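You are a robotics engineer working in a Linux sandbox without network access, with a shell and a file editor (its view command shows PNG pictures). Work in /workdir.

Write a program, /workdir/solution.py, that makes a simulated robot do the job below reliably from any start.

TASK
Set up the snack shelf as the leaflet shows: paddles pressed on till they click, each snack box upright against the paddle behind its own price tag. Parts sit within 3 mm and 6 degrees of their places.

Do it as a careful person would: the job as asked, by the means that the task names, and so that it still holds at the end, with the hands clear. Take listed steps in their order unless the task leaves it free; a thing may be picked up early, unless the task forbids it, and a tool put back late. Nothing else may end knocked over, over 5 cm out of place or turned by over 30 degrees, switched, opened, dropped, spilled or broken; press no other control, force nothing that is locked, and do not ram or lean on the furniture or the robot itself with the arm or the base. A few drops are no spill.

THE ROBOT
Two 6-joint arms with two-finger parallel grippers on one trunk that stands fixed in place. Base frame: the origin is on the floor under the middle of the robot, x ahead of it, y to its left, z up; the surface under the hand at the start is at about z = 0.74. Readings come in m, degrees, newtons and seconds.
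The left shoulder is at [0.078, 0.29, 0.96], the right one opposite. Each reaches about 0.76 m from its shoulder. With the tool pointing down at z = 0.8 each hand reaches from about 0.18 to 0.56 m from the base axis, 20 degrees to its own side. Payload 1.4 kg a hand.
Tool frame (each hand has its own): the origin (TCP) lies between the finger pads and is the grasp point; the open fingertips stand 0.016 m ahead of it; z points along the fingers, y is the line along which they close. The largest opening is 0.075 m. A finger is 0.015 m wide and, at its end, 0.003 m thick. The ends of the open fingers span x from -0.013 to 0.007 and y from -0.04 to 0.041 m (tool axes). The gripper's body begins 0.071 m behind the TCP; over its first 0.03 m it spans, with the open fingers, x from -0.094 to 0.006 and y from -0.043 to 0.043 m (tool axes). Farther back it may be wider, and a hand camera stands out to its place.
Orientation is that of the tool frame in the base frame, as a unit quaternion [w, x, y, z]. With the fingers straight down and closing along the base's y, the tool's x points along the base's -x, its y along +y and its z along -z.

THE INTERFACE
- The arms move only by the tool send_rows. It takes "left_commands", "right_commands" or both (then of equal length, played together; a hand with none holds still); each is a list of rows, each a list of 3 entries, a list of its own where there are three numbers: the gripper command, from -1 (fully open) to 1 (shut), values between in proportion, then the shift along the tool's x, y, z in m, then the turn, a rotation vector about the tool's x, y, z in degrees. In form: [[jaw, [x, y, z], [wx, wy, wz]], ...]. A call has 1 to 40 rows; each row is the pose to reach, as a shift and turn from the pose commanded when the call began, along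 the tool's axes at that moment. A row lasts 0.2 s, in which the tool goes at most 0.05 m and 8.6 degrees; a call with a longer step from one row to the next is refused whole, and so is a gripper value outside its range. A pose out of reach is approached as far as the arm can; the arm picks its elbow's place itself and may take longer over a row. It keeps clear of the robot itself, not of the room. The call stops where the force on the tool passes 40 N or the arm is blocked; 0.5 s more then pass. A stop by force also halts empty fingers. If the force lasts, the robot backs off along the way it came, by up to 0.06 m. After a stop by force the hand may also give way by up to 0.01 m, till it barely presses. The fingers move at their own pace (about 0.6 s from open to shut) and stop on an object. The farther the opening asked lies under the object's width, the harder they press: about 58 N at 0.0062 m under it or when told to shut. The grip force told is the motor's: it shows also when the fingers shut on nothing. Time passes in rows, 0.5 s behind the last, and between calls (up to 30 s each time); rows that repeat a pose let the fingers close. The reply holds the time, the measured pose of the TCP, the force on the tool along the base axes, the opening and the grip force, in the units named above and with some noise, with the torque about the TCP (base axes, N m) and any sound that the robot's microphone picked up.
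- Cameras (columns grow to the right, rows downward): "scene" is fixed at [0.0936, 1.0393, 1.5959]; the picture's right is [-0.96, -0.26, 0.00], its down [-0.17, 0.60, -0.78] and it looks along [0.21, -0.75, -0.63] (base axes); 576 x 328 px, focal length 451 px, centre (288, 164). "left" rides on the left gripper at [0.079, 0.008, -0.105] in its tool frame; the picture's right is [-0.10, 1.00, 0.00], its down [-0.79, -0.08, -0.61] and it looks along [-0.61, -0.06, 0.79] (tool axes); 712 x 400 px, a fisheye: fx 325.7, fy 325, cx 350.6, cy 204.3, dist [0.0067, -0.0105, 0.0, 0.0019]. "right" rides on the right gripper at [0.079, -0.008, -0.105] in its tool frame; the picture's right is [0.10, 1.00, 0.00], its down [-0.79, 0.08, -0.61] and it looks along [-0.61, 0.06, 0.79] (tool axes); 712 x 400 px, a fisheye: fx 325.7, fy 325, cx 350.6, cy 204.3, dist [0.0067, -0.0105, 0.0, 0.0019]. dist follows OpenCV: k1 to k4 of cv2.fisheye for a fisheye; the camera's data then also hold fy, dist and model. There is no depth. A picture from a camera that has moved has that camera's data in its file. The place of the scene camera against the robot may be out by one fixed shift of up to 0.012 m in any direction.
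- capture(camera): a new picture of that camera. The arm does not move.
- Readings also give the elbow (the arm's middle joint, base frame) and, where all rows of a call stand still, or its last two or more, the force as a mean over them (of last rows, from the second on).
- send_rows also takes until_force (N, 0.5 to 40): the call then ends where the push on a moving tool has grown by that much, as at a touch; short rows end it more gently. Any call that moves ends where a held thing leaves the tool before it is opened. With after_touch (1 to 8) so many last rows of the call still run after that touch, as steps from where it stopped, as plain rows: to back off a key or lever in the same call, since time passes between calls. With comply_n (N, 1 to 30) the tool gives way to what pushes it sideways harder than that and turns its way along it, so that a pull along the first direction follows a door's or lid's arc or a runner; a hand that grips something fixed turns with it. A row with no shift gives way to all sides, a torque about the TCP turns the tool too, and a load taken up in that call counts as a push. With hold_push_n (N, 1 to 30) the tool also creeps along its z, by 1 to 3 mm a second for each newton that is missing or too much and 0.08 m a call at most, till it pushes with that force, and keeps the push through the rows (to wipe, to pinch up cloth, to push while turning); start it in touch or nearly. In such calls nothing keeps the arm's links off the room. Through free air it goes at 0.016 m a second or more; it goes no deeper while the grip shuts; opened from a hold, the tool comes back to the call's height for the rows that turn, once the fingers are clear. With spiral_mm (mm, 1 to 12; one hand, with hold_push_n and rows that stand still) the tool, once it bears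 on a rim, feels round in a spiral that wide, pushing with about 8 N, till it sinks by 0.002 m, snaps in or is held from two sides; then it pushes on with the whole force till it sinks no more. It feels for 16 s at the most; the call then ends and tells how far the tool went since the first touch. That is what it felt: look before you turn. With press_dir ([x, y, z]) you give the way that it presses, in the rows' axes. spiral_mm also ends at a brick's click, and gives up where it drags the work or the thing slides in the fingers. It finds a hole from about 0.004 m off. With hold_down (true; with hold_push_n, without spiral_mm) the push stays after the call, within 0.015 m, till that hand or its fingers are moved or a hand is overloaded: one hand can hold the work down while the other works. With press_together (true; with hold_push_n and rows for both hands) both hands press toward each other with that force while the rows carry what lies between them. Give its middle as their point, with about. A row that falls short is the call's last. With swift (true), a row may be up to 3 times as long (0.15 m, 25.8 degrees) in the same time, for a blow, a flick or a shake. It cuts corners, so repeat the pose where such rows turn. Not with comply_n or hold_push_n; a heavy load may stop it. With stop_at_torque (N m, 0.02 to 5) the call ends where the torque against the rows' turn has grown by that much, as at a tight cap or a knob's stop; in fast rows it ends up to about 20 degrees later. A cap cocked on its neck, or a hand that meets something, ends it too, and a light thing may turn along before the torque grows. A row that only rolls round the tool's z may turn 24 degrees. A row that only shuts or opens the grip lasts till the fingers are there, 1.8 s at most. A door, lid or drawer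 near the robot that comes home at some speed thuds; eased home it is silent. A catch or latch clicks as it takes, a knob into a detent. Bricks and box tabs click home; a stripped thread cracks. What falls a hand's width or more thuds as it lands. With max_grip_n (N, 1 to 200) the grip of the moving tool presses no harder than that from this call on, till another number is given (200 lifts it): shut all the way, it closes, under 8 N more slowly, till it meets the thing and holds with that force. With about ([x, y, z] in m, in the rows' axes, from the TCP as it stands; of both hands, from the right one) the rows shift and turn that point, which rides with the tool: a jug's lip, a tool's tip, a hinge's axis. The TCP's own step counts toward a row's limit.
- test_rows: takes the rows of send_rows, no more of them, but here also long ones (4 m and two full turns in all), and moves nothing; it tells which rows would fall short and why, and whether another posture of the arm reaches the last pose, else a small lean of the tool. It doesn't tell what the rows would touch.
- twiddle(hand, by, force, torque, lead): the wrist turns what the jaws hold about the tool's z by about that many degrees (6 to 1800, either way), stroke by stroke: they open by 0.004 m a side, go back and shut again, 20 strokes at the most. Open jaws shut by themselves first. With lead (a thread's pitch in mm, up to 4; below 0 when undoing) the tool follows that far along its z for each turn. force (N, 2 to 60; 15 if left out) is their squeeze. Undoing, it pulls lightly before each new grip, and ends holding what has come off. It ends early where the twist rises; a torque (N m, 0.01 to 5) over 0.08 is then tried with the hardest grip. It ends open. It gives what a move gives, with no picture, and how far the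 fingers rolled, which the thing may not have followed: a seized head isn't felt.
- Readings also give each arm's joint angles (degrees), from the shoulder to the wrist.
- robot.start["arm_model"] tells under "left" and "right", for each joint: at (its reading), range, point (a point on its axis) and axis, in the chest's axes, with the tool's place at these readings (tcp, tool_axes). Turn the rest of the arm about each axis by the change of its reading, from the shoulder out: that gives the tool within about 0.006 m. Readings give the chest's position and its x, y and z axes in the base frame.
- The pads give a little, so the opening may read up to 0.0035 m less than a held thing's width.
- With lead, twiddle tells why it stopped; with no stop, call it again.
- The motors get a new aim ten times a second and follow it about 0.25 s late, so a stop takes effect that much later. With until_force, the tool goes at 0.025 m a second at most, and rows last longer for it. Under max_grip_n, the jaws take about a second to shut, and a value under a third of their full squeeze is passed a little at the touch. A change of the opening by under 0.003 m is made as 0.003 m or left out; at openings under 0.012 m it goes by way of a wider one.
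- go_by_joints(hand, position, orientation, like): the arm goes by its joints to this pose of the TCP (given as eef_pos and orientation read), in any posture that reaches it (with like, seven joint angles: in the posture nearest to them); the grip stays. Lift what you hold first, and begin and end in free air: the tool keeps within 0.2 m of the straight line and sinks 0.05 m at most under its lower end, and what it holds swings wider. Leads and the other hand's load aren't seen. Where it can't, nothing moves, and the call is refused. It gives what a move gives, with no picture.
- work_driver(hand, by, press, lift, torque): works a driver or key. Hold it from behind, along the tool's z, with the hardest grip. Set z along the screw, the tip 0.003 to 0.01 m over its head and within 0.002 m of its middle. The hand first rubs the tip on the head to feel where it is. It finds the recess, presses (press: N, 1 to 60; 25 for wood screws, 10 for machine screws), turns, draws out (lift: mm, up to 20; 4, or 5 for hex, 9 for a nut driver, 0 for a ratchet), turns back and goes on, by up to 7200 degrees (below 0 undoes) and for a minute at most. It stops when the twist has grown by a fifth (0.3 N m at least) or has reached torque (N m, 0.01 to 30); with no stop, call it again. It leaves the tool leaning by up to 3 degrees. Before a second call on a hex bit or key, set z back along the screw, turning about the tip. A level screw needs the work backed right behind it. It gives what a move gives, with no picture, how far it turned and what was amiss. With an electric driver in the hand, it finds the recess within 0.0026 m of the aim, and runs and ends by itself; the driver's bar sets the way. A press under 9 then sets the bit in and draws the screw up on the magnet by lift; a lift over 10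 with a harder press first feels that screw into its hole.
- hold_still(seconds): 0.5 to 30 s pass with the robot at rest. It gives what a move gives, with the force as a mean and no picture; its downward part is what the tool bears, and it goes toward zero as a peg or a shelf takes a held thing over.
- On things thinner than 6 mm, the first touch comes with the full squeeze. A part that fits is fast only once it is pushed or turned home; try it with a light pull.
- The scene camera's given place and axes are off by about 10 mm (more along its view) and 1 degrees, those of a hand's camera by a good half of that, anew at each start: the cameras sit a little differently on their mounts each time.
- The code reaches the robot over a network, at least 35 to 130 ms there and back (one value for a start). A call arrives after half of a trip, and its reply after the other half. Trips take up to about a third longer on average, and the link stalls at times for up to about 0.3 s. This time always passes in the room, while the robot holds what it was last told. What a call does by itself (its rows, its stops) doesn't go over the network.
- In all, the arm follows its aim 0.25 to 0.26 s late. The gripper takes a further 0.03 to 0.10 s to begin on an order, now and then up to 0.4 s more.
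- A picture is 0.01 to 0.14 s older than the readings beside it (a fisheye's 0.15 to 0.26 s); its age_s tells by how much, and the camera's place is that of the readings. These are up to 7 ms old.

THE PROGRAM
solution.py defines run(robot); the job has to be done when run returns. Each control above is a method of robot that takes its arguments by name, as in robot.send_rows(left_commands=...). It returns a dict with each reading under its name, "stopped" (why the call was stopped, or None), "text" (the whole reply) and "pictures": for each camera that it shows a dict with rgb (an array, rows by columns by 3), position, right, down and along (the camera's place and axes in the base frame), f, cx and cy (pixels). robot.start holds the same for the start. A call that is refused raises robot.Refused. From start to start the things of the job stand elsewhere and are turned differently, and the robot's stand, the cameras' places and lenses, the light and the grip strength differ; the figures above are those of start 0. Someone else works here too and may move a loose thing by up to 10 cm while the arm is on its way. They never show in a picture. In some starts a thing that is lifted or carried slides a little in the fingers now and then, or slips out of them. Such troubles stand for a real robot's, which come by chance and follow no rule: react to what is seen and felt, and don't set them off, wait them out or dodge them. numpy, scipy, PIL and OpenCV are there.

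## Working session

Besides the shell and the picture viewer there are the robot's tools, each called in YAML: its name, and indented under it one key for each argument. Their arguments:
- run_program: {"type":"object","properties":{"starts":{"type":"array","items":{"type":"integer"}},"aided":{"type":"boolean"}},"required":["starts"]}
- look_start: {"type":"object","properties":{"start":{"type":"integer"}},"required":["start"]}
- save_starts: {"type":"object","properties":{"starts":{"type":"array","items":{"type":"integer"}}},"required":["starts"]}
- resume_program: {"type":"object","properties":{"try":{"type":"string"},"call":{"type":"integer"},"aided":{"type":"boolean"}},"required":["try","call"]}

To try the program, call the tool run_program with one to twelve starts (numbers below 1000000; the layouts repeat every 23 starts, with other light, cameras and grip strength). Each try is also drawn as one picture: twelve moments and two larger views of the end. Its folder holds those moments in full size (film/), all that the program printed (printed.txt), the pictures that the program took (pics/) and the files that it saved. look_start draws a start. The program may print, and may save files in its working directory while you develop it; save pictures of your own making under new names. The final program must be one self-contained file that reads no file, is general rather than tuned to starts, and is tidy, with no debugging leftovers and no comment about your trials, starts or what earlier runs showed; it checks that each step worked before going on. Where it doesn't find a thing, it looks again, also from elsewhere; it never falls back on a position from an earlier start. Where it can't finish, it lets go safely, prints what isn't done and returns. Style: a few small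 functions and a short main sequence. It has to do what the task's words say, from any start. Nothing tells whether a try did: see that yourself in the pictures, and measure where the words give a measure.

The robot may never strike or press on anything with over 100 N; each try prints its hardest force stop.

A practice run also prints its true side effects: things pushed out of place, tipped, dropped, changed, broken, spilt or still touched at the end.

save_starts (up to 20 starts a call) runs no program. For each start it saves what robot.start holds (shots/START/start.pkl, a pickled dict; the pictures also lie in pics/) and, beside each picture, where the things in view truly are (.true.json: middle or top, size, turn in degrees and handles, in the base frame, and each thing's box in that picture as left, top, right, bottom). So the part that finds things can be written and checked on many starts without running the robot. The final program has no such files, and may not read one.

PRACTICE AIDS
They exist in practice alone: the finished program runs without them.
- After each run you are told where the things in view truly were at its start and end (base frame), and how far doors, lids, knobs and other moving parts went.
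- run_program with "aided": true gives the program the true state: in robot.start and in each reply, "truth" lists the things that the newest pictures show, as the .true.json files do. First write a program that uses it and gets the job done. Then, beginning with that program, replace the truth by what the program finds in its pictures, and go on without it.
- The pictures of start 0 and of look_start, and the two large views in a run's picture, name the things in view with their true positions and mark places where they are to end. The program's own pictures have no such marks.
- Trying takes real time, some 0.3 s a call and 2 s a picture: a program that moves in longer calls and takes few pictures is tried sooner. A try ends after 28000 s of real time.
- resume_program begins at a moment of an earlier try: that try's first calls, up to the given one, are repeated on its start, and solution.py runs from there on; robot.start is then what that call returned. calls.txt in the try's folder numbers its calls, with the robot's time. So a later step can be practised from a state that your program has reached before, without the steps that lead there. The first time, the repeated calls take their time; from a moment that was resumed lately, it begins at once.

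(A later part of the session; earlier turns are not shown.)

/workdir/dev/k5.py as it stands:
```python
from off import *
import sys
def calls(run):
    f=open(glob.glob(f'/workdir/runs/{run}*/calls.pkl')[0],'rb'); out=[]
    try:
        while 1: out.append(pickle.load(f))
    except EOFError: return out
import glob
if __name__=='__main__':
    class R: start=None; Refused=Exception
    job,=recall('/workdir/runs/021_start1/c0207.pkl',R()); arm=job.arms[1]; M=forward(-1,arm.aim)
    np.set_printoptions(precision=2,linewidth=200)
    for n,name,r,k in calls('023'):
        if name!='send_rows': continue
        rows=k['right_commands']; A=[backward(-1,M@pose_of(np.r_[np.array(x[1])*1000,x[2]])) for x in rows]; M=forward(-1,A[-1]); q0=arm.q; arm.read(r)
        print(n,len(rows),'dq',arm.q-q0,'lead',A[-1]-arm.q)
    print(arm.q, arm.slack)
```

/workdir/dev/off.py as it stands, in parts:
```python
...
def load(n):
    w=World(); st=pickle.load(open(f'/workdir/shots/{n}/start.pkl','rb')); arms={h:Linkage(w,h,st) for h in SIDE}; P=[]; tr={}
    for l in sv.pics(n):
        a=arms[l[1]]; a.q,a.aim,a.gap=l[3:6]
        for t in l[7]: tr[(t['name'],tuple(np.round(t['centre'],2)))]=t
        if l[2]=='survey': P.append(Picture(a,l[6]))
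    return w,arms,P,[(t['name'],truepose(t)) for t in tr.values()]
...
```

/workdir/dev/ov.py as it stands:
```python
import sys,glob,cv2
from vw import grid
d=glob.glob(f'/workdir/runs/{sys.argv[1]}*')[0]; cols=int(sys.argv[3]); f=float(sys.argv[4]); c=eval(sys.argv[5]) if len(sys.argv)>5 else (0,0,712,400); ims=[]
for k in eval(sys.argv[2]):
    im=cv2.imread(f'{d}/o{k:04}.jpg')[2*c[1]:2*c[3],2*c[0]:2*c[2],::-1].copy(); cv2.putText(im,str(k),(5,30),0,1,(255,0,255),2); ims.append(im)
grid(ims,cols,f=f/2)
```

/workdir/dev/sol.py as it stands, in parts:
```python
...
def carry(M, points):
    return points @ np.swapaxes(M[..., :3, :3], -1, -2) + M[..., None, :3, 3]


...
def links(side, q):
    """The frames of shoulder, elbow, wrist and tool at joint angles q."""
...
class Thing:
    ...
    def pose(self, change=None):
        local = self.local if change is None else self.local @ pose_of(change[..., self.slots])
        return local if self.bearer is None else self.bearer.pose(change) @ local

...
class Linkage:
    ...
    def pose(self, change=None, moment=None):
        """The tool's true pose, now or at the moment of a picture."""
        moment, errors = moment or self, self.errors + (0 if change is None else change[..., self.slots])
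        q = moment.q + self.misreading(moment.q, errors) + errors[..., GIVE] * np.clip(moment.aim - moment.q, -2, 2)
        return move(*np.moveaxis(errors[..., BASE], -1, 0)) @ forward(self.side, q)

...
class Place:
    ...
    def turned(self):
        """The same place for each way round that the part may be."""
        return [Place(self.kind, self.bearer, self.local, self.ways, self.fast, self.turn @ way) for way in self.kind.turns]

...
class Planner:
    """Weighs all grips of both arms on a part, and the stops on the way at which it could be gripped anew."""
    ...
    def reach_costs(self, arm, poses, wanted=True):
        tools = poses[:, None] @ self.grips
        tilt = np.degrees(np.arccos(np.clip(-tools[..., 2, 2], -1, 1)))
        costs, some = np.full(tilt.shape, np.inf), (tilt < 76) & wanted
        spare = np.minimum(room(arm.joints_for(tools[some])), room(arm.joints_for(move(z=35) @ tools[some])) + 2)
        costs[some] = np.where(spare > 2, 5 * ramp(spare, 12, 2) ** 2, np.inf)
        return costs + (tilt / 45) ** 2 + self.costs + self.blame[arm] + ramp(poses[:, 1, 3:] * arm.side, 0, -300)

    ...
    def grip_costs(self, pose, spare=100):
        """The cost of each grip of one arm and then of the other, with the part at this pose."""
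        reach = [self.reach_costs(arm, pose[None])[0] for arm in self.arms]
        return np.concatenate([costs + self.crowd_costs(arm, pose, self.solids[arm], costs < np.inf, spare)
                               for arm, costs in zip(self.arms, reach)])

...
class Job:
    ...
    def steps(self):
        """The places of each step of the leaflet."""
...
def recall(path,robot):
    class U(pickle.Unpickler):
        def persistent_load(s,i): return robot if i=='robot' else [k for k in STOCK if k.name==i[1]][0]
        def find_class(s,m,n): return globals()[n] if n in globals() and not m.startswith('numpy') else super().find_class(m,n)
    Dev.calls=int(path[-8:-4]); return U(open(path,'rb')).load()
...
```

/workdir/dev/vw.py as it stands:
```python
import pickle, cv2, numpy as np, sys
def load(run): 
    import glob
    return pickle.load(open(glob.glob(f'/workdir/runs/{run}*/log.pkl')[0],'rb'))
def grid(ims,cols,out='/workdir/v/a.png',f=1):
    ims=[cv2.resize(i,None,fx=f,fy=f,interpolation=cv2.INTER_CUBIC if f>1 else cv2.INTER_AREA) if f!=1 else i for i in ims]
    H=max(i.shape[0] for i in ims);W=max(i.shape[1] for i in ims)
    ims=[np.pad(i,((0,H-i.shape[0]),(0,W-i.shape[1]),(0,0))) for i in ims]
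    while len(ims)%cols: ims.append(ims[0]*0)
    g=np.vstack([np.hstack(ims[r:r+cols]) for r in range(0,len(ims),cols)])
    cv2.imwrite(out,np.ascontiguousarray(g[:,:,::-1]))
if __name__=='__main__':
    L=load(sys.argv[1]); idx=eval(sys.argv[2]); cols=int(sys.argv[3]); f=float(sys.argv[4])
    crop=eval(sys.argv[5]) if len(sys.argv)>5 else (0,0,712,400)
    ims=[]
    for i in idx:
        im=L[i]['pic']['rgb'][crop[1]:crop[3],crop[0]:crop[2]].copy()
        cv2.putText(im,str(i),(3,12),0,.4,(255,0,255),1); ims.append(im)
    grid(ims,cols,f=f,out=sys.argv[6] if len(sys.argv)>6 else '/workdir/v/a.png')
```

run_program:
  starts: [1,3,7,11]
  aided: true

```text
start 1: the program ran to its end; ended at 1337 s after 800 calls; force stops 14, the hardest at 85 N; side effects: snack tag1 is still touched; picture: runs/029_start1/film.png
truly, at the start (base frame, m): spare snack shelf middle [0.52, 0.057, 0.775], turned -89.0 degrees; lane divider middle [0.485, -0.143, 0.775], turned -76.0 degrees; lane divider middle [0.495, -0.186, 0.775], turned -76.0 degrees; pusher track middle [0.312, 0.31, 0.755], turned 159.0 degrees; yellow price tag middle [0.401, -0.265, 0.761], turned -74.0 degrees; yellow oat bites box middle [0.447, 0.505, 0.787], turned -98.0 degrees; pusher track middle [0.54, 0.285, 0.755], turned -105.0 degrees; red price tag middle [0.332, -0.285, 0.761], turned -74.0 degrees; red raisins box middle [0.554, 0.52, 0.787], turned 153.0 degrees; pusher track middle [0.597, 0.404, 0.755], turned -104.0 degrees; green price tag middle [0.366, -0.275, 0.761], turned -74.0 degrees; green apple chips box middle [0.331, -0.382, 0.787], turned -155.0 degrees; pusher paddle middle [0.67, -0.322, 0.777], turned -59.0 degrees; pusher paddle middle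 [0.467, -0.309, 0.777], turned -102.0 degrees; pusher paddle middle [0.533, -0.304, 0.777], turned -85.0 degrees; tag block middle [0.366, -0.275, 0.747], turned -74.0 degrees
truly, at the end (base frame, m): spare snack shelf middle [0.52, 0.057, 0.775], turned -89.0 degrees; lane divider middle [0.525, 0.102, 0.783], turned -89.0 degrees; lane divider middle [0.526, 0.012, 0.783], turned -89.0 degrees; pusher track middle [0.524, 0.147, 0.767], turned -90.0 degrees; yellow price tag middle [0.393, 0.25, 0.932], turned -63.0 degrees; yellow oat bites box middle [0.447, 0.505, 0.787], turned -98.0 degrees; pusher track middle [0.526, -0.034, 0.767], turned -90.0 degrees; red price tag middle [0.332, -0.283, 0.761], turned -74.0 degrees; red raisins box middle [0.554, 0.52, 0.787], turned 153.0 degrees; pusher track middle [0.525, 0.056, 0.767], turned -89.0 degrees; green price tag middle [0.367, -0.274, 0.761], turned -74.0 degrees; green apple chips box middle [0.331, -0.382, 0.787], turned -155.0 degrees; pusher paddle middle [0.585, 0.147, 0.804], turned -89.0 degrees; pusher paddle middle [0.586, 0.057, 0.804], turned -89.0 degrees; pusher paddle middle [0.587, -0.034, 0.804], turned -90.0 degrees; tag block middle [0.367, -0.273, 0.747], turned -74.0 degrees
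truly, parts that move: deposit bin drawer slides from 0 (shut) to 260 (open) mm: 0 at the start, 0 to 0 on the way, 0 at the end

start 3: the program ran to its end; ended at 1373 s after 800 calls; force stops 0; side effects: snack divider1 is still touched; picture: runs/029_start3/film.png
truly, at the start (base frame, m): spare snack shelf middle [0.529, -0.057, 0.775], turned -94.0 degrees; lane divider middle [0.492, -0.234, 0.775], turned -91.0 degrees; lane divider middle [0.491, -0.278, 0.775], turned -91.0 degrees; pusher track middle [0.331, 0.062, 0.755], turned -131.0 degrees; yellow price tag middle [0.374, -0.333, 0.761], turned -53.0 degrees; yellow oat bites box middle [0.439, 0.408, 0.787], turned -69.0 degrees; pusher track middle [0.641, 0.2, 0.755], turned -27.0 degrees; red price tag middle [0.316, -0.376, 0.761], turned -53.0 degrees; red raisins box middle [0.449, 0.304, 0.787], turned -106.0 degrees; pusher track middle [0.521, 0.21, 0.755], turned 3.0 degrees; green price tag middle [0.345, -0.354, 0.761], turned -53.0 degrees; green apple chips box middle [0.46, -0.436, 0.787], turned -115.0 degrees; pusher paddle middle [0.669, -0.333, 0.777], turned -83.0 degrees; pusher paddle middle [0.535, -0.344, 0.777], turned -97.0 degrees; pusher paddle middle [0.543, -0.454, 0.777], turned -84.0 degrees; tag block middle [0.345, -0.354, 0.747], turned -53.0 degrees
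truly, at the end (base frame, m): spare snack shelf middle [0.529, -0.057, 0.775], turned -94.0 degrees; lane divider middle [0.223, -0.452, 0.956], turned -90.0 degrees; lane divider middle [0.491, -0.279, 0.775], turned -91.0 degrees; pusher track middle [0.541, 0.033, 0.767], turned -94.0 degrees; yellow price tag middle [0.374, -0.333, 0.761], turned -53.0 degrees; yellow oat bites box middle [0.439, 0.408, 0.787], turned -69.0 degrees; pusher track middle [0.529, -0.146, 0.767], turned -94.0 degrees; red price tag middle [0.316, -0.376, 0.761], turned -53.0 degrees; red raisins box middle [0.449, 0.304, 0.787], turned -106.0 degrees; pusher track middle [0.534, -0.057, 0.767], turned -94.0 degrees; green price tag middle [0.345, -0.354, 0.761], turned -53.0 degrees; green apple chips box middle [0.46, -0.436, 0.787], turned -115.0 degrees; pusher paddle middle [0.589, -0.151, 0.804], turned -95.0 degrees; pusher paddle middle [0.602, 0.029, 0.804], turned -94.0 degrees; pusher paddle middle [0.595, -0.061, 0.804], turned -94.0 degrees; tag block middle [0.345, -0.354, 0.747], turned -53.0 degrees

start 7: the program ran to its end; ended at 1038 s after 621 calls; force stops 0; side effects: snack paddle1 is still touched; picture: runs/029_start7/film.png
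truly, at the start (base frame, m): spare snack shelf middle [0.461, 0.107, 0.775], turned -96.0 degrees; lane divider middle [0.508, -0.087, 0.775], turned -77.0 degrees; lane divider middle [0.518, -0.13, 0.775], turned -77.0 degrees; pusher track middle [0.347, 0.353, 0.755], turned 112.0 degrees; yellow price tag middle [0.509, -0.221, 0.761], turned -84.0 degrees; yellow oat bites box middle [0.357, 0.539, 0.787], turned -82.0 degrees; pusher track middle [0.581, 0.358, 0.755], turned 82.0 degrees; red price tag middle [0.438, -0.228, 0.761], turned -84.0 degrees; red raisins box middle [0.527, 0.568, 0.787], turned -5.0 degrees; pusher track middle [0.565, 0.481, 0.755], turned 101.0 degrees; green price tag middle [0.474, -0.224, 0.761], turned -84.0 degrees; green apple chips box middle [0.341, -0.278, 0.787], turned -123.0 degrees; pusher paddle middle [0.676, -0.269, 0.753], turned 137.0 degrees; pusher paddle middle [0.589, -0.224, 0.777], turned -73.0 degrees; pusher paddle middle [0.543, -0.36, 0.753], turned 143.0 degrees; tag block middle [0.474, -0.224, 0.747], turned -84.0 degrees
truly, at the end (base frame, m): spare snack shelf middle [0.461, 0.107, 0.775], turned -96.0 degrees; lane divider middle [0.508, -0.087, 0.775], turned -77.0 degrees; lane divider middle [0.518, -0.13, 0.775], turned -77.0 degrees; pusher track middle [0.475, 0.197, 0.767], turned -96.0 degrees; yellow price tag middle [0.509, -0.221, 0.761], turned -84.0 degrees; yellow oat bites box middle [0.357, 0.539, 0.787], turned -82.0 degrees; pusher track middle [0.166, 0.451, 0.936], turned -90.0 degrees; red price tag middle [0.438, -0.228, 0.761], turned -84.0 degrees; red raisins box middle [0.527, 0.568, 0.787], turned -5.0 degrees; pusher track middle [0.458, 0.017, 0.767],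 turned -96.0 degrees; green price tag middle [0.474, -0.224, 0.761], turned -84.0 degrees; green apple chips box middle [0.341, -0.278, 0.787], turned -123.0 degrees; pusher paddle middle [0.234, 0.451, 0.958], turned -90.0 degrees; pusher paddle middle [0.536, 0.191, 0.804], turned -95.0 degrees; pusher paddle middle [0.518, 0.011, 0.804], turned -96.0 degrees; tag block middle [0.474, -0.224, 0.747], turned -84.0 degrees

start 11: the program ran to its end; ended at 1451 s after 800 calls; force stops 4, the hardest at 40 N; side effects: snack divider2 is still touched; picture: runs/029_start11/film.png
truly, at the start (base frame, m): spare snack shelf middle [0.462, -0.104, 0.775], turned 173.0 degrees; lane divider middle [0.597, -0.252, 0.775], turned -91.0 degrees; lane divider middle [0.597, -0.296, 0.775], turned -91.0 degrees; pusher track middle [0.584, 0.065, 0.755], turned 86.0 degrees; yellow price tag middle [0.371, -0.371, 0.761], turned -79.0 degrees; yellow oat bites box middle [0.435, 0.306, 0.787], turned 22.0 degrees; pusher track middle [0.356, 0.178, 0.755], turned 13.0 degrees; red price tag middle [0.3, -0.385, 0.761], turned -79.0 degrees; red raisins box middle [0.507, 0.328, 0.787], turned -90.0 degrees; pusher track middle [0.724, 0.248, 0.755], turned 111.0 degrees; green price tag middle [0.336, -0.378, 0.761], turned -79.0 degrees; green apple chips box middle [0.483, -0.397, 0.787], turned -78.0 degrees; pusher paddle middle [0.641, -0.453, 0.777], turned -111.0 degrees; pusher paddle middle [0.561, -0.42, 0.777], turned -62.0 degrees; pusher paddle middle [0.42, -0.528, 0.777], turned -92.0 degrees; tag block middle [0.336, -0.378, 0.747], turned -79.0 degrees
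truly, at the end (base frame, m): spare snack shelf middle [0.462, -0.104, 0.775], turned 173.0 degrees; lane divider middle [0.597, -0.248, 0.775], turned -92.0 degrees; lane divider middle [0.535, -0.091, 0.836], turned -7.0 degrees; pusher track middle [0.462, -0.11, 0.767], turned 174.0 degrees; yellow oat bites box middle [0.435, 0.306, 0.787], turned 22.0 degrees; pusher track middle [0.551, -0.12, 0.767], turned 174.0 degrees; red raisins box middle [0.507, 0.328, 0.787], turned -90.0 degrees; pusher track middle [0.373, -0.1, 0.767], turned 174.0 degrees; green apple chips box middle [0.483, -0.397, 0.787], turned -78.0 degrees; pusher paddle middle [0.545, -0.181, 0.804], turned 173.0 degrees; pusher paddle middle [0.366, -0.16, 0.804], turned 173.0 degrees; pusher paddle middle [0.455, -0.17, 0.804], turned 173.0 degrees; divider rack middle [0.597, -0.271, 0.75], turned -2.0 degrees; snack shelf leaflet middle [0.823, -0.133, 0.873], turned -96.0 degrees; tag block middle [0.336, -0.378, 0.747], turned -79.0 degrees
```

```bash
cd /workdir; ./sm 029 | cut -c1-1500
```

```text
029_start1 | 44:trL42h 53>s | 63:trR42h 72>s | 82:trR42h 90>s | 100:trR42h 108>s | 119:trL42hh 130>s | 143:trL42h 151>s | 161:trL42h 169>s 
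    | 182:paR54h 191>ssss 226>s | 236:paL54h 245>s* | 258:paR54h 267>ssss 299>s* | 315:paR54h 323>s* 
    | 338:diR3h 346>ssss 381>s | 395:diR3h 403>ss 
    | 425:yTR50hh 435>ssss | 471:yTL50hh 482>ss <501 reach> <504 reach> <506 stopped in row 4 (left hand): the force on the tool passed its li> <508 stopped in row 4 (left hand): the force on the tool passed its li> <510 stopped in row 8 (left hand): the force on the tool passed its li>s <514 stopped in row 4 (left hand): the force on the tool passed its li> <517 stopped in row 6 (left hand): the force on the tool passed its li> <519 stopped in row 4 (left hand): the force on the tool passed its li> <521 stopped in row 4 (left hand): the force on the tool passed its li> <523 stopped in row 4 (left hand): the force on the tool passed its li> <526 stopped in row 4 (left hand): the force on the tool passed its li> <528 stopped in row 4 (left hand): the force on the tool passed its li> <530 stopped in row 4 (left hand): the force on the tool passed its li> <532 stopped in row 8 (left hand): the force on the tool passed its li>s LOOK535 LOOK576 LOOK618 LOOK660 LOOK702 LOOK744 LOOK786 CUT end800
029_start11 -green tag -paddle -paddle LOOK43 -green tag -paddle -paddle | 85:trL42(17)h 94>s | 104:trR42h 113>ssss 141>s | 151:trR42h 159>s | 169:trR42h 177>s | 187:trR42h 195>ssss 240>s | 253:trR42hh 263>s | 273:trR42hh 283>s | 293:trR42h 301>s | 311:trL42(14)hhh 324>s | 334:trR42 !!339:MISSING track LOOK339 -green tag -paddle -green tag | 409:trR42hh 419>ssss 459>s | 474:trR42hh 484>ssss 513>ssss 
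    | 544:paR54h 552>s | 562:paR4h 570>s* | 584:paR54h 592>s* | 606:paR54h 614>s | 624:paR54h 632>ss <658 stopped in row 8 (right hand): the force on the tool passed its l> <660 stopped in row 6 (right hand): the force on the tool passed its l> <661 stopped (right hand): the force on the tool passed its limit at 4> <667 stopped in row 14 (right hand): the force on the tool passed its >ss 683>s | 693:paR4hh 703>sss* 
    | 745:diR3hh 755>sss CUT end800
029_start3 -divider LOOK44 | 86:trL42h 95>s | 105:trL42h 113>s | 123:trL42h 131>s | 141:trL42hhh 153>s | 167:trL42(15)h 175>s | 185:trR42h 194>ss | 212:trL9(29)hhhh 227>s | 237:trR42hh 248>s 
    | 258:paR54h 266>ssss 303>sss* | 334:paR54h 342>s* | 358:paR54h 366>s* 
    | 380:diR3hhh 392>ssss 431>ssss 471>sss !!512:MISSING shelf LOOK512 LOOK534 LOOK568 LOOK606 LOOK642 LOOK678 LOOK714 LOOK752 LOOK788 CUT end800
029_start7 | 44:trL42(14)h 53>s | 63:trL42h 71>s | 81:trL42(13)h 89>s | 99:trL42h 107>s | 118:trL42(14)h 126>s | 136:trL42h 144>s 
    | 155:paR54h 164>s | 174:paL54h 183>s* | 196:paR24(27)h 205>s | 215:paR33(17)h 223>s | 234:paL54h 243>s* | 257:paR24(31)h 266>s | 277:paR33(17)h 285>s | 295:paL54h 304>s* | 318:paL54hh 328>s <339 stopped in row 7 (left hand): the arm was blocked; the commanded >s <352 stopped in row 8 (left hand): the arm was blocked; the commanded >ss 368>ssss 396>ssss 424>ssss 452>ssss 480>ssss 508>ssss 536>ssss 564>ssss 592>ssss UNDONE1 end621
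```

```bash
cd /workdir; ./lg 029_start1/ 435 512 "fit|CHECKP" | cut -c1-150 | grep -v "^\[4[4-7][0-9]\] moved"
```

```text
awk: fatal: cannot open file `/workdir/runs/029_start1/c0044.pkl/log.txt' for reading: Not a directory
```

```bash
cd /workdir; ./lg 029_start1 435 512 "fit|CHECKP" | cut -c1-150 | grep -v "^\[4[3-7][0-9]\] moved"
```

```text
[435] PLAN yellow tag 10.1 right False to [425.9 151.1 12.9]
[438] above [-0.8 -0.4 2. -0. -0.1 0.1]
[441] above [ 3. -1.8 4.5 -0.3 -0.4 0. ]
[442] above [ 1.1 -0.8 0.6 -0. -0.5 -0. ]
[443] sunk [ 4.4 -1.3 16.5 -1.6 -1.8 0.7] [ 6.8 20.5]
[444] seen [ 4.1 -1.2 16.2 -1.8 -1.8 0.6] [ 4.4 17.1]
[450] above [-3.2 -1.9 -2. 0.4 0.1 -0.1]
[451] above [-0.6 -1. 0.9 0.1 -0.3 0.1]
[452] sunk [12. -1.4 17.4 -2.5 -0.5 -0.2] [10.2 21.7]
[453] seen [12.2 -1.3 17.2 -2.9 -0.5 -0. ] [12.2 17.5]
[459] sunk [ 4.6 -1.3 16.5 -1.1 -2. 0.3] [ 6.5 20.5]
[460] seen [ 4.3 -1.2 16.3 -1.3 -2. 0.3] [ 4.6 17.2]
[466] sunk [ 0.2 -1.6 6.2 -1. -1.5 -0.1] [ 4. 10.]
[467] seen [ 0.8 -0.7 5.8 -1. -1.4 0. ] [1.1 6.5]
[471] released [ -1.4 -11.9 0.5 0.1 -0. -0.3]
[471] PLAN yellow tag 11.1 left 50 to [426. 151.8 13.1]
[476] hover miss [-1.1 2.7 15.2 -0.9 0.5 -0.2]
[478] hover miss [ 3. -0.2 1.4 0.3 0.2 0.2]
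[480] grip [-3.1 0.6 1.3 0.1 -0.7 -0.2] 49.3 18.1
[481] moved [ 0.1 -1.7 3. -6.4 0.9 0.8] [ 1. -1. 1. 1. 1. 1.] 144.51 [3.6, -1.8, -5.0]
[482] PLAN yellow tag 9.1 left False to [426.6 151. 13. ]
[483] moved [ 1.6 -3.5 -2.5 9.6 1. 0.1] [ 1. 1. 1. -1. 1. -1.] 138.16 [0.4, 0.5, 3.9]
[485] moved [ 0.8 1.1 1. -1.1 -2.5 -0.6] [ 1. 1. 1. -1. 1. 1.] 138.84 [0.7, 1.3, 3.9]
[487] moved [ 8. -8.9 4.1 -6.8 23.8 -8.1] [-1. 1. 1. -1. -1. -1.] 144.56 [-4.7, -0.5, 9.2]
[487] sunk [-0.4 -1.8 4. -1.6 -2.2 0.7] [2.3 8.2]
[488] seen [-0.2 -3.6 5.6 -2. -2. 0.7] [3.9 6.6]
[489] moved [-2.6 -2.6 -3.3 -4.6 -2. -1.4] [-1. -1. -1. 1. -1. -1.] 144.6 [0.1, 0.7, -5.6]
[490] moved [ 0.8 -0.3 -1.4 3. 1.2 1.7] [-1. 1. 1. -1. -1. 1.] 141.62 [0.0, -2.6, 4.1]
[492] moved [1. 2. 0.6 2.1 1.6 1.6] [ 1. 1. 1. -1. 1. 1.] 142.66 [0.8, 0.5, 3.6]
[494] moved [ 3.6 -0.7 2.4 0.3 4. 2.4] [ 1. 1. 1. -1. 1. 1.] 142.97 [0.8, 0.4, 4.0]
[494] above [-0.4 2. -0.9 0.1 -0.1 0.1]
[495] moved [-2.5 1.5 -3. 2.4 -3.1 0.4] [ 1. 1. 1. -1. 1. 1.] 142.97 [0.4, 0.6, 4.8]
[495] above [ 0.2 -1.1 -0.2 0.2 0.2 0. ]
[496] moved [ 2.2 -13.6 1.6 -29.3 5.1 2.3] [ 1. 1. 1. -1. 1. -1.] 146.23 [-2.2, 1.0, 8.3]
[496] sunk [ -4.8 -11. 13.8 -3.5 3.2 0.2] [12.8 18.4]
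[497] seen [-4.4 -3.4 14.1 1.7 3.1 0.2] [ 5.7 15.5]
[498] moved [ 0.6 -1.3 3.5 -9.8 1.2 -1.3] [ 1. -1. 1. 1. 1. -1.] 146.31 [3.3, -0.2, -5.1]
[499] moved [-1.6 -2. 0.2 6.4 -0.5 -0.8] [ 1. 1. 1. -1. 1. -1.] 149.75 [1.3, 1.1, 4.1]
[501] text left hand out of reach, approached as far as the arm can: row 3 (row 3: the arm would meet the robot's body; short by 0.004 m and 1.0 degre
[502] moved [ -8.4 -162.3 4.4 90.6 -17.4 54.8] [0. 0. 0. 0. 0. 0.] 150.8 [-0.7, -0.2, 0.7]
[504] text left hand out of reach, approached as far as the arm can: row 3 (row 3: the arm would meet the robot's body; short by 0.004 m and 1.0 degre
[505] moved [ 19.2 -141.1 15.3 11.4 7.7 1.6] [0. 0. 0. 0. 0. 0.] 150.85 [0.9, -0.7, 4.0]
[505] above [ 2.8 22. -4.7 11.2 -9.2 -3. ]
[506] text stopped in row 4 (left hand): the force on the tool passed its limit at 48 N (the readings are from after the stop); the commanded pose is 
[507] moved [ 29.7 -129.5 15.1 -19.9 10.4 -25.9] [0. 0. 0. 0. 0. 0.] 150.82 [-0.9, -0.6, 1.7]
[507] above [ -1.9 20.9 -0.6 9.4 -10.6 -4.3]
[508] text stopped in row 4 (left hand): the force on the tool passed its limit at 62 N (the readings are from after the stop); the commanded pose is 
[509] moved [ 35.8 -122.6 15.6 -37.6 19.3 -38.9] [0. 0. 0. 0. 0. 0.] 150.82 [-1.4, 0.1, 0.7]
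[509] above [ -2.2 21. 1.6 8.5 -11.4 -4.2]
[510] text stopped in row 8 (left hand): the force on the tool passed its limit at 50 N (the readings are from after the stop); the commanded pose is 
[511] moved [ 52.5 -119.1 30. -44.9 47.5 -136.7] [0. 0. 0. 0. 0. 0.] 149.11 [-2.8, -1.1, 3.5]
[511] sunk [ 1.2 18.9 25.8 2.1 -17.9 -3.4] [20.6 36.8]
[512] seen [ -0.1 18.8 26.3 1.9 -17.9 -3.5] [20.3 34.1]
```

```bash
cd /workdir; ./lg 029_start1 466 476 "moved|CHECKP" | cut -c1-100; cat > /tmp/t.py <<'EOF'
from k5 import *
for n,name,r,k in calls('029_start1'):
    if n in (435,443,483,492,499,501,504,506,508,514,521):
        h='left' if n>470 else 'right'; q=np.delete(r[h+'_joint angles'],2); L=links(SIDE[h],q); print(n,q,'wrist',L[2][:3,3],'tcp',L[3][:3,3],'cam',carry(L[3],np.array([[85,8,-114.]]))[0],'z',L[3][:3,2]*10)
EOF
dev/py /tmp/t.py; grep "^\[50[16]\] *text" runs/029_start1/log.txt; cd dev; ./py ov.py 029_start1 "[444,467,471,497]" 2 1
```

```text
[466] sunk [ 0.2 -1.6 6.2 -1. -1.5 -0.1] [ 4. 10.]
[467] fit track 0.00 n0 s0.0
[467] fit divider 1.00 n14 s0.7
[467] fit shelf 0.90 n501 s0.9
[467] fit yellow tag 0.95 n21 s0.4
[467] seen [ 0.8 -0.7 5.8 -1. -1.4 0. ] [1.1 6.5]
[471] fit shelf 0.87 n548 s1.0
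[471] fit track 0.72 n69 s0.3
[471] fit yellow tag 0.81 n37 s2.8
[471] released [ -1.4 -11.9 0.5 0.1 -0. -0.3]
[471] PLAN yellow tag 11.1 left 50 to [426. 151.8 13.1]
[474] fit shelf 0.83 n432 s2.1
[474] fit track 0.00 n0 s0.0
[474] fit yellow tag 0.72 n37 s1.6
[476] fit shelf 0.90 n424 s1.4
[476] fit track 0.00 n0 s0.0
[476] fit yellow tag 1.00 n37 s6.0
[476] hover miss [-1.1 2.7 15.2 -0.9 0.5 -0.2]
[501]       text left hand out of reach, approached as far as the arm can: row 3 (row 3: the arm would meet the robot's body; short by 0.004 m and 1.0 degrees) / stopped in row 4 (left hand): the force on the tool passed its limit at 85 N (the readings are from after the stop)
[506]       text stopped in row 4 (left hand): the force on the tool passed its limit at 48 N (the readings are from after the stop); the commanded pose is now the measured oneTraceback (most recent call last):
  File "/tmp/t.py", line 4, in <module>
    h='left' if n>470 else 'right'; q=np.delete(r[h+'_joint angles'],2); L=links(SIDE[h],q); print(n,q,'wrist',L[2][:3,3],'tcp',L[3][:3,3],'cam',carry(L[3],np.array([[85,8,-114.]]))[0],'z',L[3][:3,2]*10)
                                                ~^^^^^^^^^^^^^^^^^^^
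KeyError: 'right_joint angles'
```

View /workdir/v/a.png

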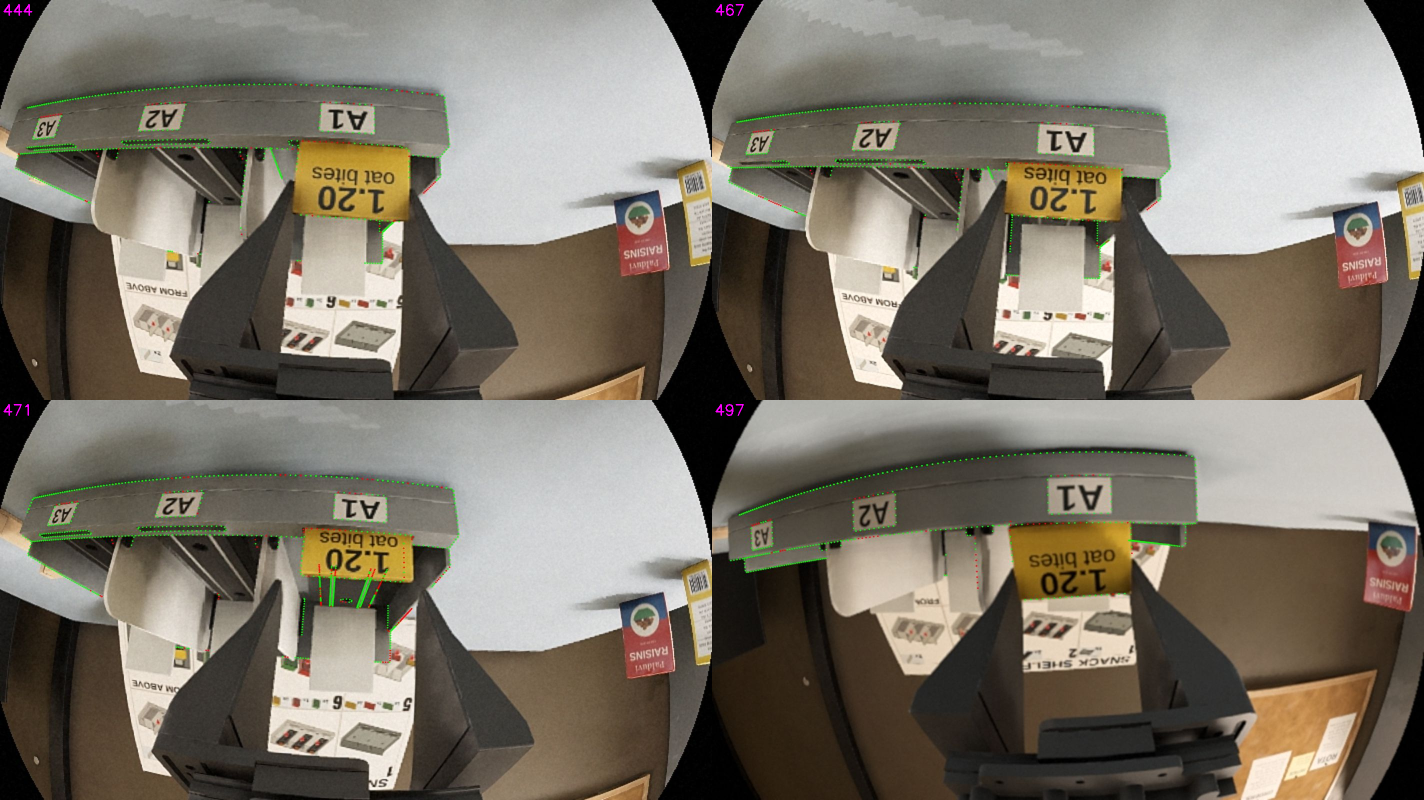

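```bash
cd /workdir; cat > /tmp/t.py <<'EOF'
from k5 import *
for n,name,r,k in calls('029_start1'):
    if n in (436,443,483,492,499,501,504,506,508,514,521) and name!='capture':
        h='left' if n>470 else 'right'; q=np.delete(r[h+'_joint angles'],2); L=links(SIDE[h],q); print(n,q,'wrist',L[2][:3,3],'tcp',L[3][:3,3],'cam',carry(L[3],np.array([[85,8,-114.]]))[0],'z',L[3][:3,2]*10)
class R: start=None; Refused=Exception
job,=recall('/workdir/runs/029_start1/c0425.pkl',R()); goals=job.steps()[3]; goal=goals[0]; part=job.stock[goal.kind][0]; P=Planner(job.arms,part,[]); n=len(P.grips)
for pl in goal.turned():
    c=P.grip_costs(pl.pose(),9); s=P.grip_costs(part.pose()); T=pl.pose()@P.grips
    for a in 0,1:
        r=P.reach_costs(job.arms[a],pl.pose()[None])[0]
        print([(int(P.widths[i]),round(np.degrees(np.arccos(-T[i,2,2]))),round(r[i],1),round(c[a*n+i]-r[i],1),round(s[a*n+i],1)) for i in range(n) if r[i]<9].__str__().replace('np.float64',''). replace(' ','').replace('(','').replace(')',''). replace(',50,',' | 50,').replace(',4,',' | 4,')[:700])
    break
EOF
dev/py /tmp/t.py; ls shots/0/pics; python3 -c "
import json;d=json.load(open('/workdir/shots/0/pics/'+[f for f in __import__('os').listdir('/workdir/shots/0/pics') if 'scene.true' in f][0]));print(str(d)[:900])"
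```

```text
436 [ 57.4  55.8  60.3  34.5 122.8  48.6] wrist [321.2 108.4 314.5] tcp [421.3 149.3  98.4] cam [281.4 152.8 124.6] z [ 6.8  0.6 -7.3]
443 [ 55.6  65.6  46.9  43.9 120.2  47.9] wrist [348.  120.6 290.7] tcp [431.4 144.3  64.4] cam [294.4 150.3 102.7] z [ 6.1  0.  -7.9]
483 [ 33.1  16.8 138.  -21.1 119.6  17.7] wrist [273.5 160.8 276.6] tcp [424.2 146.8  90.7] cam [281.9 153.4  92.7] z [ 8.   0.7 -6. ]
492 [ 29.5  21.1 142.7 -33.9 111.8  22.5] wrist [269.8 181.3 247.8] tcp [426.5 145.7  66.1] cam [284.1 150.7  65.4] z [ 8.  -0.3 -6. ]
499 [ 35.8  27.4 149.8 -63.7 126.1   8.4] wrist [233.1 175.2 212.6] tcp [431.1 146.8  88.1] cam [295.5 157.2  45.6] z [ 9.5  0.4 -3.2]
501 [ 37.   37.2 151.3 -72.4 126.9   3.7] wrist [221.9 178.  179.1] tcp [414.9 154.8  47.9] cam [278.5 174.4  12. ] z [ 9.3  0.5 -3.5]
504 [ 39.9  39.6 152.7 -81.5 129.7  -2. ] wrist [209.4 175.1 171.3] tcp [410.4 147.   58.8] cam [278.1 173.7  13.3] z [ 9.6  0.3 -2.7]
506 [ 40.8  40.4 152.3 -83.  129.7  -4.1] wrist [208.2 172.1 168.8] tcp [410.5 141.   60.1] cam [279.6 172.1  13.4] z [ 9.7  0.1 -2.6]
508 [ 41.4  41.  152.4 -84.6 130.5  -5.3] wrist [206.1 171.2 167. ] tcp [409.5 140.   61.8] cam [279.3 172.1  13.6] z [ 9.7  0.1 -2.5]
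514 [ 40.8  39.7 153.9 -82.8 130.4  -2.5] wrist [203.3 176.3 170.9] tcp [404.  147.4  59. ] cam [272.  175.5  13.4] z [ 9.6  0.3 -2.7]
521 [ 37.8  39.1 156.3 -85.4 126.1   2. ] wrist [201.7 190.1 172.7] tcp [404.5 155.2  59.8] cam [272.2 178.   12.3] z [ 9.6  0.  -2.8]
[50,67,2.2,1.2,inf | 50,60,1.8,1.5,inf | 50,52,1.3,2.2,inf | 50,45,1.0,2.8,inf | 50,37,0.7,3.2,inf | 50,30,0.4,3.2,inf | 50,22,0.2,3.0,inf | 50,15,0.1,2.5,inf | 50,7,0.0,1.8,inf | 50,0,0.0,1.7,inf | 50,8,0.0,3.8,inf | 4,75,6.4,inf,inf | 4,67,5.2,3.5,inf | 4,60,4.8,1.6,inf | 4,52,4.4,2.3,inf | 4,45,4.0,2.9,inf | 4,37,3.7,3.2,inf | 4,30,3.4,3.3,inf | 4,22,3.2,3.1,inf | 4,15,3.1,2.6,inf | 4,8,3.0,1.9,inf | 4,0,3.0,2.4,inf | 4,8,3.0,inf,inf | 4,15,3.1,7.5,inf | 4,23,3.3,3.1,inf | 4,30,6.3,3.3,inf | 4,8,7.0,1.9,inf | 4,0,4.5,1.2,inf | 4,8,3.3,1.9,inf | 4,15,3.1,2.6,inf | 4,22,3.2,3.1,inf | 4,30,3.4,3.3,inf | 4,37,3.7,3.2,inf | 4,45,4.0,2.9,inf | 4,52,4.4,inf,inf | 4,60,4.8,inf,inf | 4,67,5.2,inf,
[50,75,3.3,inf,inf | 50,67,2.7,1.2,inf | 50,60,2.3,1.5,inf | 50,52,1.8,2.2,inf | 50,45,1.5,2.8,inf | 50,37,1.2,3.2,inf | 4,75,6.3,inf,inf | 4,68,5.8,inf,inf | 4,60,5.3,inf,9.4 | 4,53,4.9,inf,4.5 | 4,45,4.5,inf,4.0 | 4,38,4.2,inf,3.7]
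000_left.json
000_left.png
000_left.true.json
000_right.json
000_right.png
000_right.true.json
000_scene.json
000_scene.png
000_scene.true.json
{'time_s': 0.0, 'things': [{'name': 'spare snack shelf', 'centre': [0.463, 0.004, 0.775], 'size': [0.274, 0.188, 0.07], 'yaw': -90.0, 'tilt': 0, 'foot_top_z': [0.74, 0.81], 'box': [211, 104, 299, 185]}, {'name': 'lane divider', 'centre': [0.496, -0.168, 0.775], 'size': [0.003, 0.168, 0.062], 'yaw': -85.0, 'tilt': 0, 'foot_top_z': [0.744, 0.806], 'box': [239, 100, 277, 114]}, {'name': 'lane divider', 'centre': [0.5, -0.212, 0.775], 'size': [0.003, 0.168, 0.062], 'yaw': -85.0, 'tilt': 0, 'foot_top_z': [0.744, 0.806], 'box': [242, 93, 258, 101]}, {'name': 'pusher track', 'centre': [0.387, 0.244, 0.755], 'size': [0.042, 0.16, 0.03], 'yaw': 104.0, 'tilt': 0, 'foot_top_z': [0.74, 0.77], 'box': [228, 199, 289, 216]}, {'name': 'yellow price tag', 'centre': [0.313, -0.238, 0.761], 'size': [0.05, 0.004, 0.034], 'yaw': -106.0, 'tilt': 0, 'foot_top_z': [0.744, 0.778], 'box': [318, 102, 326, 115]}, {
```

```bash
cd /workdir; ./lg 029_start7 304 330 "CHECKP|moved" | cut -c1-120; cd dev; ./py ov.py 029_start7 "[306,308,313,318]" 2 1
```

```text
[304] fit shelf 0.81 n379 s1.7
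[304] fit track 0.95 n114 s0.8
[304] fit paddle 0.88 n55 s0.9
[304] PLAN paddle 1.3 left False to [531.4 99.5 25.6]
[306] fit paddle 0.96 n94 s1.2
[306] fit paddle 0.99 n96 s2.0
[306] fit shelf 0.84 n167 s2.0
[306] fit track 0.87 n156 s1.5
[306] fit paddle 1.00 n55 s0.7
[307] above [ 2.1 -0.9 -2.3 -0.3 -0.1 -0.3]
[309] fit paddle 0.93 n108 s0.8
[309] fit paddle 0.94 n108 s1.1
[309] fit shelf 0.84 n132 s1.4
[309] fit track 0.90 n168 s1.1
[309] fit paddle 0.98 n55 s0.4
[310] above [-0. -0. -1.2 0.1 -0.1 0. ]
[311] sunk [ 0.5 0. 2.8 0.3 -0.1 0.1] [0.5 3.8]
[312] fit paddle 0.98 n113 s0.8
[312] fit paddle 0.83 n113 s0.8
[312] fit shelf 0.82 n113 s0.9
[312] fit track 0.92 n164 s0.5
[312] fit paddle 1.00 n55 s0.3
[312] seen [ 0. 0.4 2.9 0.4 -0. 0.1] [0.5 3. ]
[314] text heard: snap
[318] fit shelf 0.88 n190 s2.0
[318] fit track 0.83 n122 s1.7
[318] fit paddle 0.89 n85 s1.0
[318] released [ 1.2 3.4 0. -0.4 0. -0.3]
[318] PLAN paddle 1.3 left 54 to [531.3 99.5 25.7]
[320] fit shelf 0.85 n191 s1.0
[320] fit track 0.82 n110 s1.3
[320] fit paddle 0.87 n79 s0.5
[322] fit shelf 0.73 n165 s1.3
[322] fit track 0.91 n126 s1.1
[322] fit paddle 0.99 n90 s1.9
[322] hover miss [-0.5 -2.1 7.1 -0.1 1.2 0.2]
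[324] fit shelf 0.78 n145 s3.1
[324] fit track 0.89 n120 s1.7
[324] fit paddle 0.99 n89 s1.9
[324] hover miss [ 1.3 0.1 0.8 -0.2 0.3 -0.1]
[326] grip [0.9 1. 1.2 0.1 0. 0.2] 53.0 51.4
[328] fit shelf 0.87 n130 s0.6
[328] fit track 0.31 n162 s3.8
[328] fit paddle 1.00 n59 s0.9
[328] PLAN paddle 1.2 left False to [531.2 99.5 25.8]
[330] fit paddle 0.97 n100 s1.3
[330] fit paddle 0.88 n101 s0.8
[330] fit shelf 0.79 n168 s1.4
[330] fit track 0.01 n163 s0.0
[330] fit paddle 1.00 n58 s0.4[ WARN:0@0.020] global loadsave.cpp:275 findDecoder imread_('/workdir/runs/029_start7/o0308.jpg'): can't open/read file: check file path/integrity
Traceback (most recent call last):
  File "/workdir/dev/ov.py", line 5, in <module>
    im=cv2.imread(f'{d}/o{k:04}.jpg')[2*c[1]:2*c[3],2*c[0]:2*c[2],::-1].copy(); cv2.putText(im,str(k),(5,30),0,1,(255,0,255),2); ims.append(im)
       ~~~~~~~~~~~~~~~~~~~~~~~~~~~~~~^^^^^^^^^^^^^^^^^^^^^^^^^^^^^^^^^^
TypeError: 'NoneType' object is not subscriptable
```

```bash
cd /workdir; ./lg 029_start3 44 44 | grep -E "STOCK (div|rack|shelf)|ERR"; ./lg 029_start3 380 432 "CHECKP|fit" | cut -c1-130
```

```text
[44] STOCK shelf [523.1 -55.1 0.1] -94 [123. 93.]
[44] STOCK divider [ 485.9 -232.4 4. ] 89 [106. 84.]
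[44] STOCK divider MISSING
[44] STOCK rack [ 486.1 -254.7 0. ] 89 [86. 68.]
[44] ERR [-0. -0.5 1.5 1. 0.7 1.1] [ 0.1 -0.3 0.7 0.6] [-0.4 -0. 0. -0.1 -0.1 -0.2] [-2. -0.2 1.3] [-5.4 -5.2 -6.3 -0.2 -0.2 0.2]
[44] ERR [ 0.5 -0.8 1.6 -1.5 -0.3 -3. ] [ 0. -0.2 0.9 0.6] [-0.3 -0. -0. -0.1 -0.2 -0.2] [-7.2 0. -0.2] [-6.8 -1.5 -5. -0.1 -0.2 -0.2]
[380] released [ 0. 0.2 0.2 -0. 0.3 -0.1]
[380] STEP DONE 0 99.45
[380] PLAN divider 2.3 right 3 to [528.4 -9.1 12. ]
[381] moved [ 2.4 1.1 -2.6 1.2 -5.4 -0.2] [-1. 1. 1. -1. -1. -1.] 104.91 [1.4, 0.9, 3.4]
[383] moved [-1.9 1. 0. -1.9 0.7 0.8] [ 1. 1. 1. -1. 1. 1.] 107.71 [0.5, -0.2, 3.2]
[384] hover miss [-1.2 -1.7 0.6 -0. -0.2 0.3]
[385] moved [-4.5 -0.9 4.9 -5.8 -1.5 -2.5] [ 1. 1. 1. -1. 1. 1.] 107.68 [1.2, -1.7, 3.1]
[386] hover miss [ 1.2 -2.2 1.1 0.1 -0.1 0.2]
[387] moved [-0.7 1.4 -1.2 0.5 -0.5 0.3] [ 1. 1. 1. -1. 1. 1.] 107.68 [1.1, -0.4, 3.3]
[388] hover miss [-0.4 -0.4 0.6 0. 0. 0.1]
[389] moved [-1. 2.4 -0.9 0.7 -0.5 0.5] [ 1. 1. 1. -1. 1. 1.] 109.74 [0.2, -1.2, 4.3]
[390] grip [-1.1 0.7 -1.1 -0.1 -0.3 -0.1] 1.9 55.8
[391] moved [0.7 4.2 3.2 0.2 1.9 0.1] [ 1. -1. -1. 1. 1. 1.] 107.99 [-0.9, -1.7, -5.1]
[392] PLAN divider 1.7 right False to [528.7 -9.1 11.8]
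[393] moved [9. 9.5 4.4 0.4 0.7 3. ] [ 1. -1. 1. -1. 1. 1.] 49.23 [11.7, 8.5, 0.1]
[395] moved [ 3.9 0.8 -7. 4.3 2.8 1.6] [-1. 1. 1. -1. -1. -1.] 49.03 [-0.4, 1.4, 2.1]
[395] above [ 3.1 0.6 2.8 -0.3 0. 0.1]
[396] moved [ 0.9 -2.5 -0.5 0.6 -1. 1.5] [-1. 1. 1. -1. 1. -1.] 51.04 [0.0, 1.2, 2.3]
[398] moved [-0.7 -0.6 -0.6 3.3 1.4 -1. ] [-1. 1. 1. -1. 1. -1.] 68.31 [-1.9, -0.4, 2.8]
[398] above [-2.1 -0.8 0.4 -0.1 0.2 -0.2]
[399] moved [ 0.6 3.7 -1.9 5.3 2.1 -2.8] [-1. 1. 1. -1. 1. -1.] 68.35 [-2.8, -0.7, 1.0]
[399] above [-2.2 2. -3.3 0.4 0.7 0.2]
[400] moved [-1.3 1.9 -4.1 1.2 -2.1 -1.9] [-1. 1. 1. -1. 1. -1.] 68.35 [0.0, 2.0, 2.1]
[400] above [ 0.1 -1.4 0.5 -0. -0.1 0.1]
[401] moved [-2.2 -1.5 1.4 -1.6 -0.8 -3.1] [-1. 1. 1. -1. 1. -1.] 69.37 [0.9, 1.2, 2.7]
[401] sunk [-1.7 -1.6 27.9 -0.2 -0. 0.1] [2.4 1.2]
[402] moved [-2.3 -8.3 1. -7.1 0.5 -3.3] [-1. 1. 1. -1. 1. -1.] 70.14 [1.2, 1.4, 3.8]
[402] sunk [ 0.6 -10. 19.6 -1.3 -0.6 0. ] [ 6.6 10.4]
[403] seen [ 1.8 2. 15.5 3.6 -0.2 2.4] [ 5.8 20.8]
[404] moved [-2.9 5.5 12.3 -7.7 -0.2 -2.8] [-1. -1. -1. 1. 1. -1.] 61.33 [-1.0, 0.9, -5.6]
[405] moved [-2.3 11.1 0.2 2. 0.6 -0.9] [ 1. -1. 1. -1. 1. 1.] 72.81 [11.5, 6.0, 0.6]
[407] moved [ 1.5 -4.3 4.4 -2.4 -0.3 0.4] [-1. 1. 1. -1. 1. -1.] 74.76 [1.1, 1.0, 3.8]
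[409] moved [-0.1 -1.7 0.6 0.4 2.3 0.3] [-1. 1. 1. -1. 1. -1.] 75.72 [0.3, 0.8, 3.5]
[409] sunk [-0.5 -0.9 28.1 -0.2 0.1 -0.2] [1.3 1.3]
[410] moved [ 0.4 -2.2 -0.8 1.2 3.8 0.1] [-1. 1. 1. -1. 1. -1.] 76.43 [0.2, 1.1, 3.2]
[410] sunk [-0.2 -5.1 13.3 -0.3 0.1 -0.2] [1.6 2.8]
[411] moved [ 0.3 -9.2 -4. -7.3 2.3 -0. ] [-1. 1. 1. -1. -1. -1.] 77.46 [-2.2, 0.6, 4.9]
[411] sunk [ 5.3 -13.9 9. -1.8 -1. -0.1] [10.1 15.6]
[412] seen [ 5.4 -13.8 8.8 -1.8 -0.9 0.1] [14.9 11.4]
[413] moved [-1.8 2.7 11.8 -6.7 -1.7 -0.1] [-1. -1. -1. 1. -1. -1.] 68.19 [-1.1, -0.6, -4.3]
[414] moved [-1.4 1.9 6.6 -5.6 -0.5 -1.6] [ 1. -1. 1. 1. 1. 1.] 72.8 [10.1, 5.2, -0.1]
[416] moved [ 0.8 -2.4 -2.2 1.7 1.7 2.8] [-1. 1. 1. -1. 1. -1.] 74.89 [0.3, 1.8, 2.9]
[418] moved [ 1.1 -1.3 -3.5 2.2 2.5 1.7] [-1. 1. 1. -1. 1. -1.] 75.76 [-0.1, 0.9, 3.7]
[418] sunk [ 0.1 -2.5 30.1 -0.3 -0.1 -0.2] [1.9 3.5]
[419] moved [-0.5 -2.9 -1.3 1.3 -3.4 -0.5] [-1. 1. 1. -1. -1. -1.] 76.47 [0.0, 2.3, 3.6]
[419] sunk [ 0.2 -5.2 14.3 -0.1 -0.3 0.2] [1.6 3.5]
[420] moved [ 0.4 -9.7 -3.6 -6.1 -3.3 0.2] [-1. 1. 1. -1. -1. -1.] 77.5 [-0.3, 1.5, 5.6]
[420] sunk [ 5.4 -12.8 9. -1.5 -1.3 0.2] [ 9.6 15.1]
[421] seen [ 5.4 -12.8 9.2 -1.5 -1.2 0.4] [14.2 11.3]
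[422] moved [-1.2 7.3 3.3 -0.6 -0.4 -0.1] [-1. -1. -1. 1. -1. -1.] 68.23 [-0.5, 0.3, -5.3]
[423] moved [ 0.7 2.7 1.7 -0.3 1.2 1.4] [ 1. -1. 1. 1. 1. 1.] 72.79 [9.1, 4.0, 0.2]
[425] moved [-1.6 -3.9 1.2 -1.5 -2.7 -0.1] [-1. 1. 1. -1. 1. -1.] 74.17 [0.9, 0.7, 3.3]
[427] moved [-0.1 -0.5 0.1 -3.4 -0.4 0.1] [-1. 1. 1. -1. 1. -1.] 75.07 [-0.7, 0.7, 4.0]
[427] sunk [ 2.9 -2.9 28.1 -0.3 -0.2 -0. ] [2. 1.6]
[428] moved [ 0.6 -3.7 3.1 -3.7 1.4 0.3] [-1. 1. 1. -1. 1. -1.] 75.78 [0.1, 1.7, 3.6]
[428] sunk [ 2.4 -5.8 13.3 -0.4 -0.2 -0. ] [1.3 3. ]
[429] moved [ 0.6 -10. -2.5 -7.3 2.3 -1.5] [-1. 1. 1. -1. 1. -1.] 76.82 [-3.6, -1.6, 4.7]
[429] sunk [ 6.2 -14.2 8.8 -1.8 -0.9 0. ] [ 9.2 15.3]
[430] seen [ 6.5 -14.1 9. -1.8 -0.9 0.2] [15.7 11.5]
[431] moved [-2. 4.8 8.6 -4.4 -0.5 -3.3] [-1. -1. -1. 1. 1. -1.] 67.65 [0.0, -0.3, -5.0]
[431] PLAN divider 8.6 right False to [529.3 -9.3 11.7]
[432] moved [-0.2 2.9 1.7 -1.3 1. -2.7] [ 1. -1. 1. 1. 1. 1.] 72.81 [6.3, 3.1, -1.3]
```

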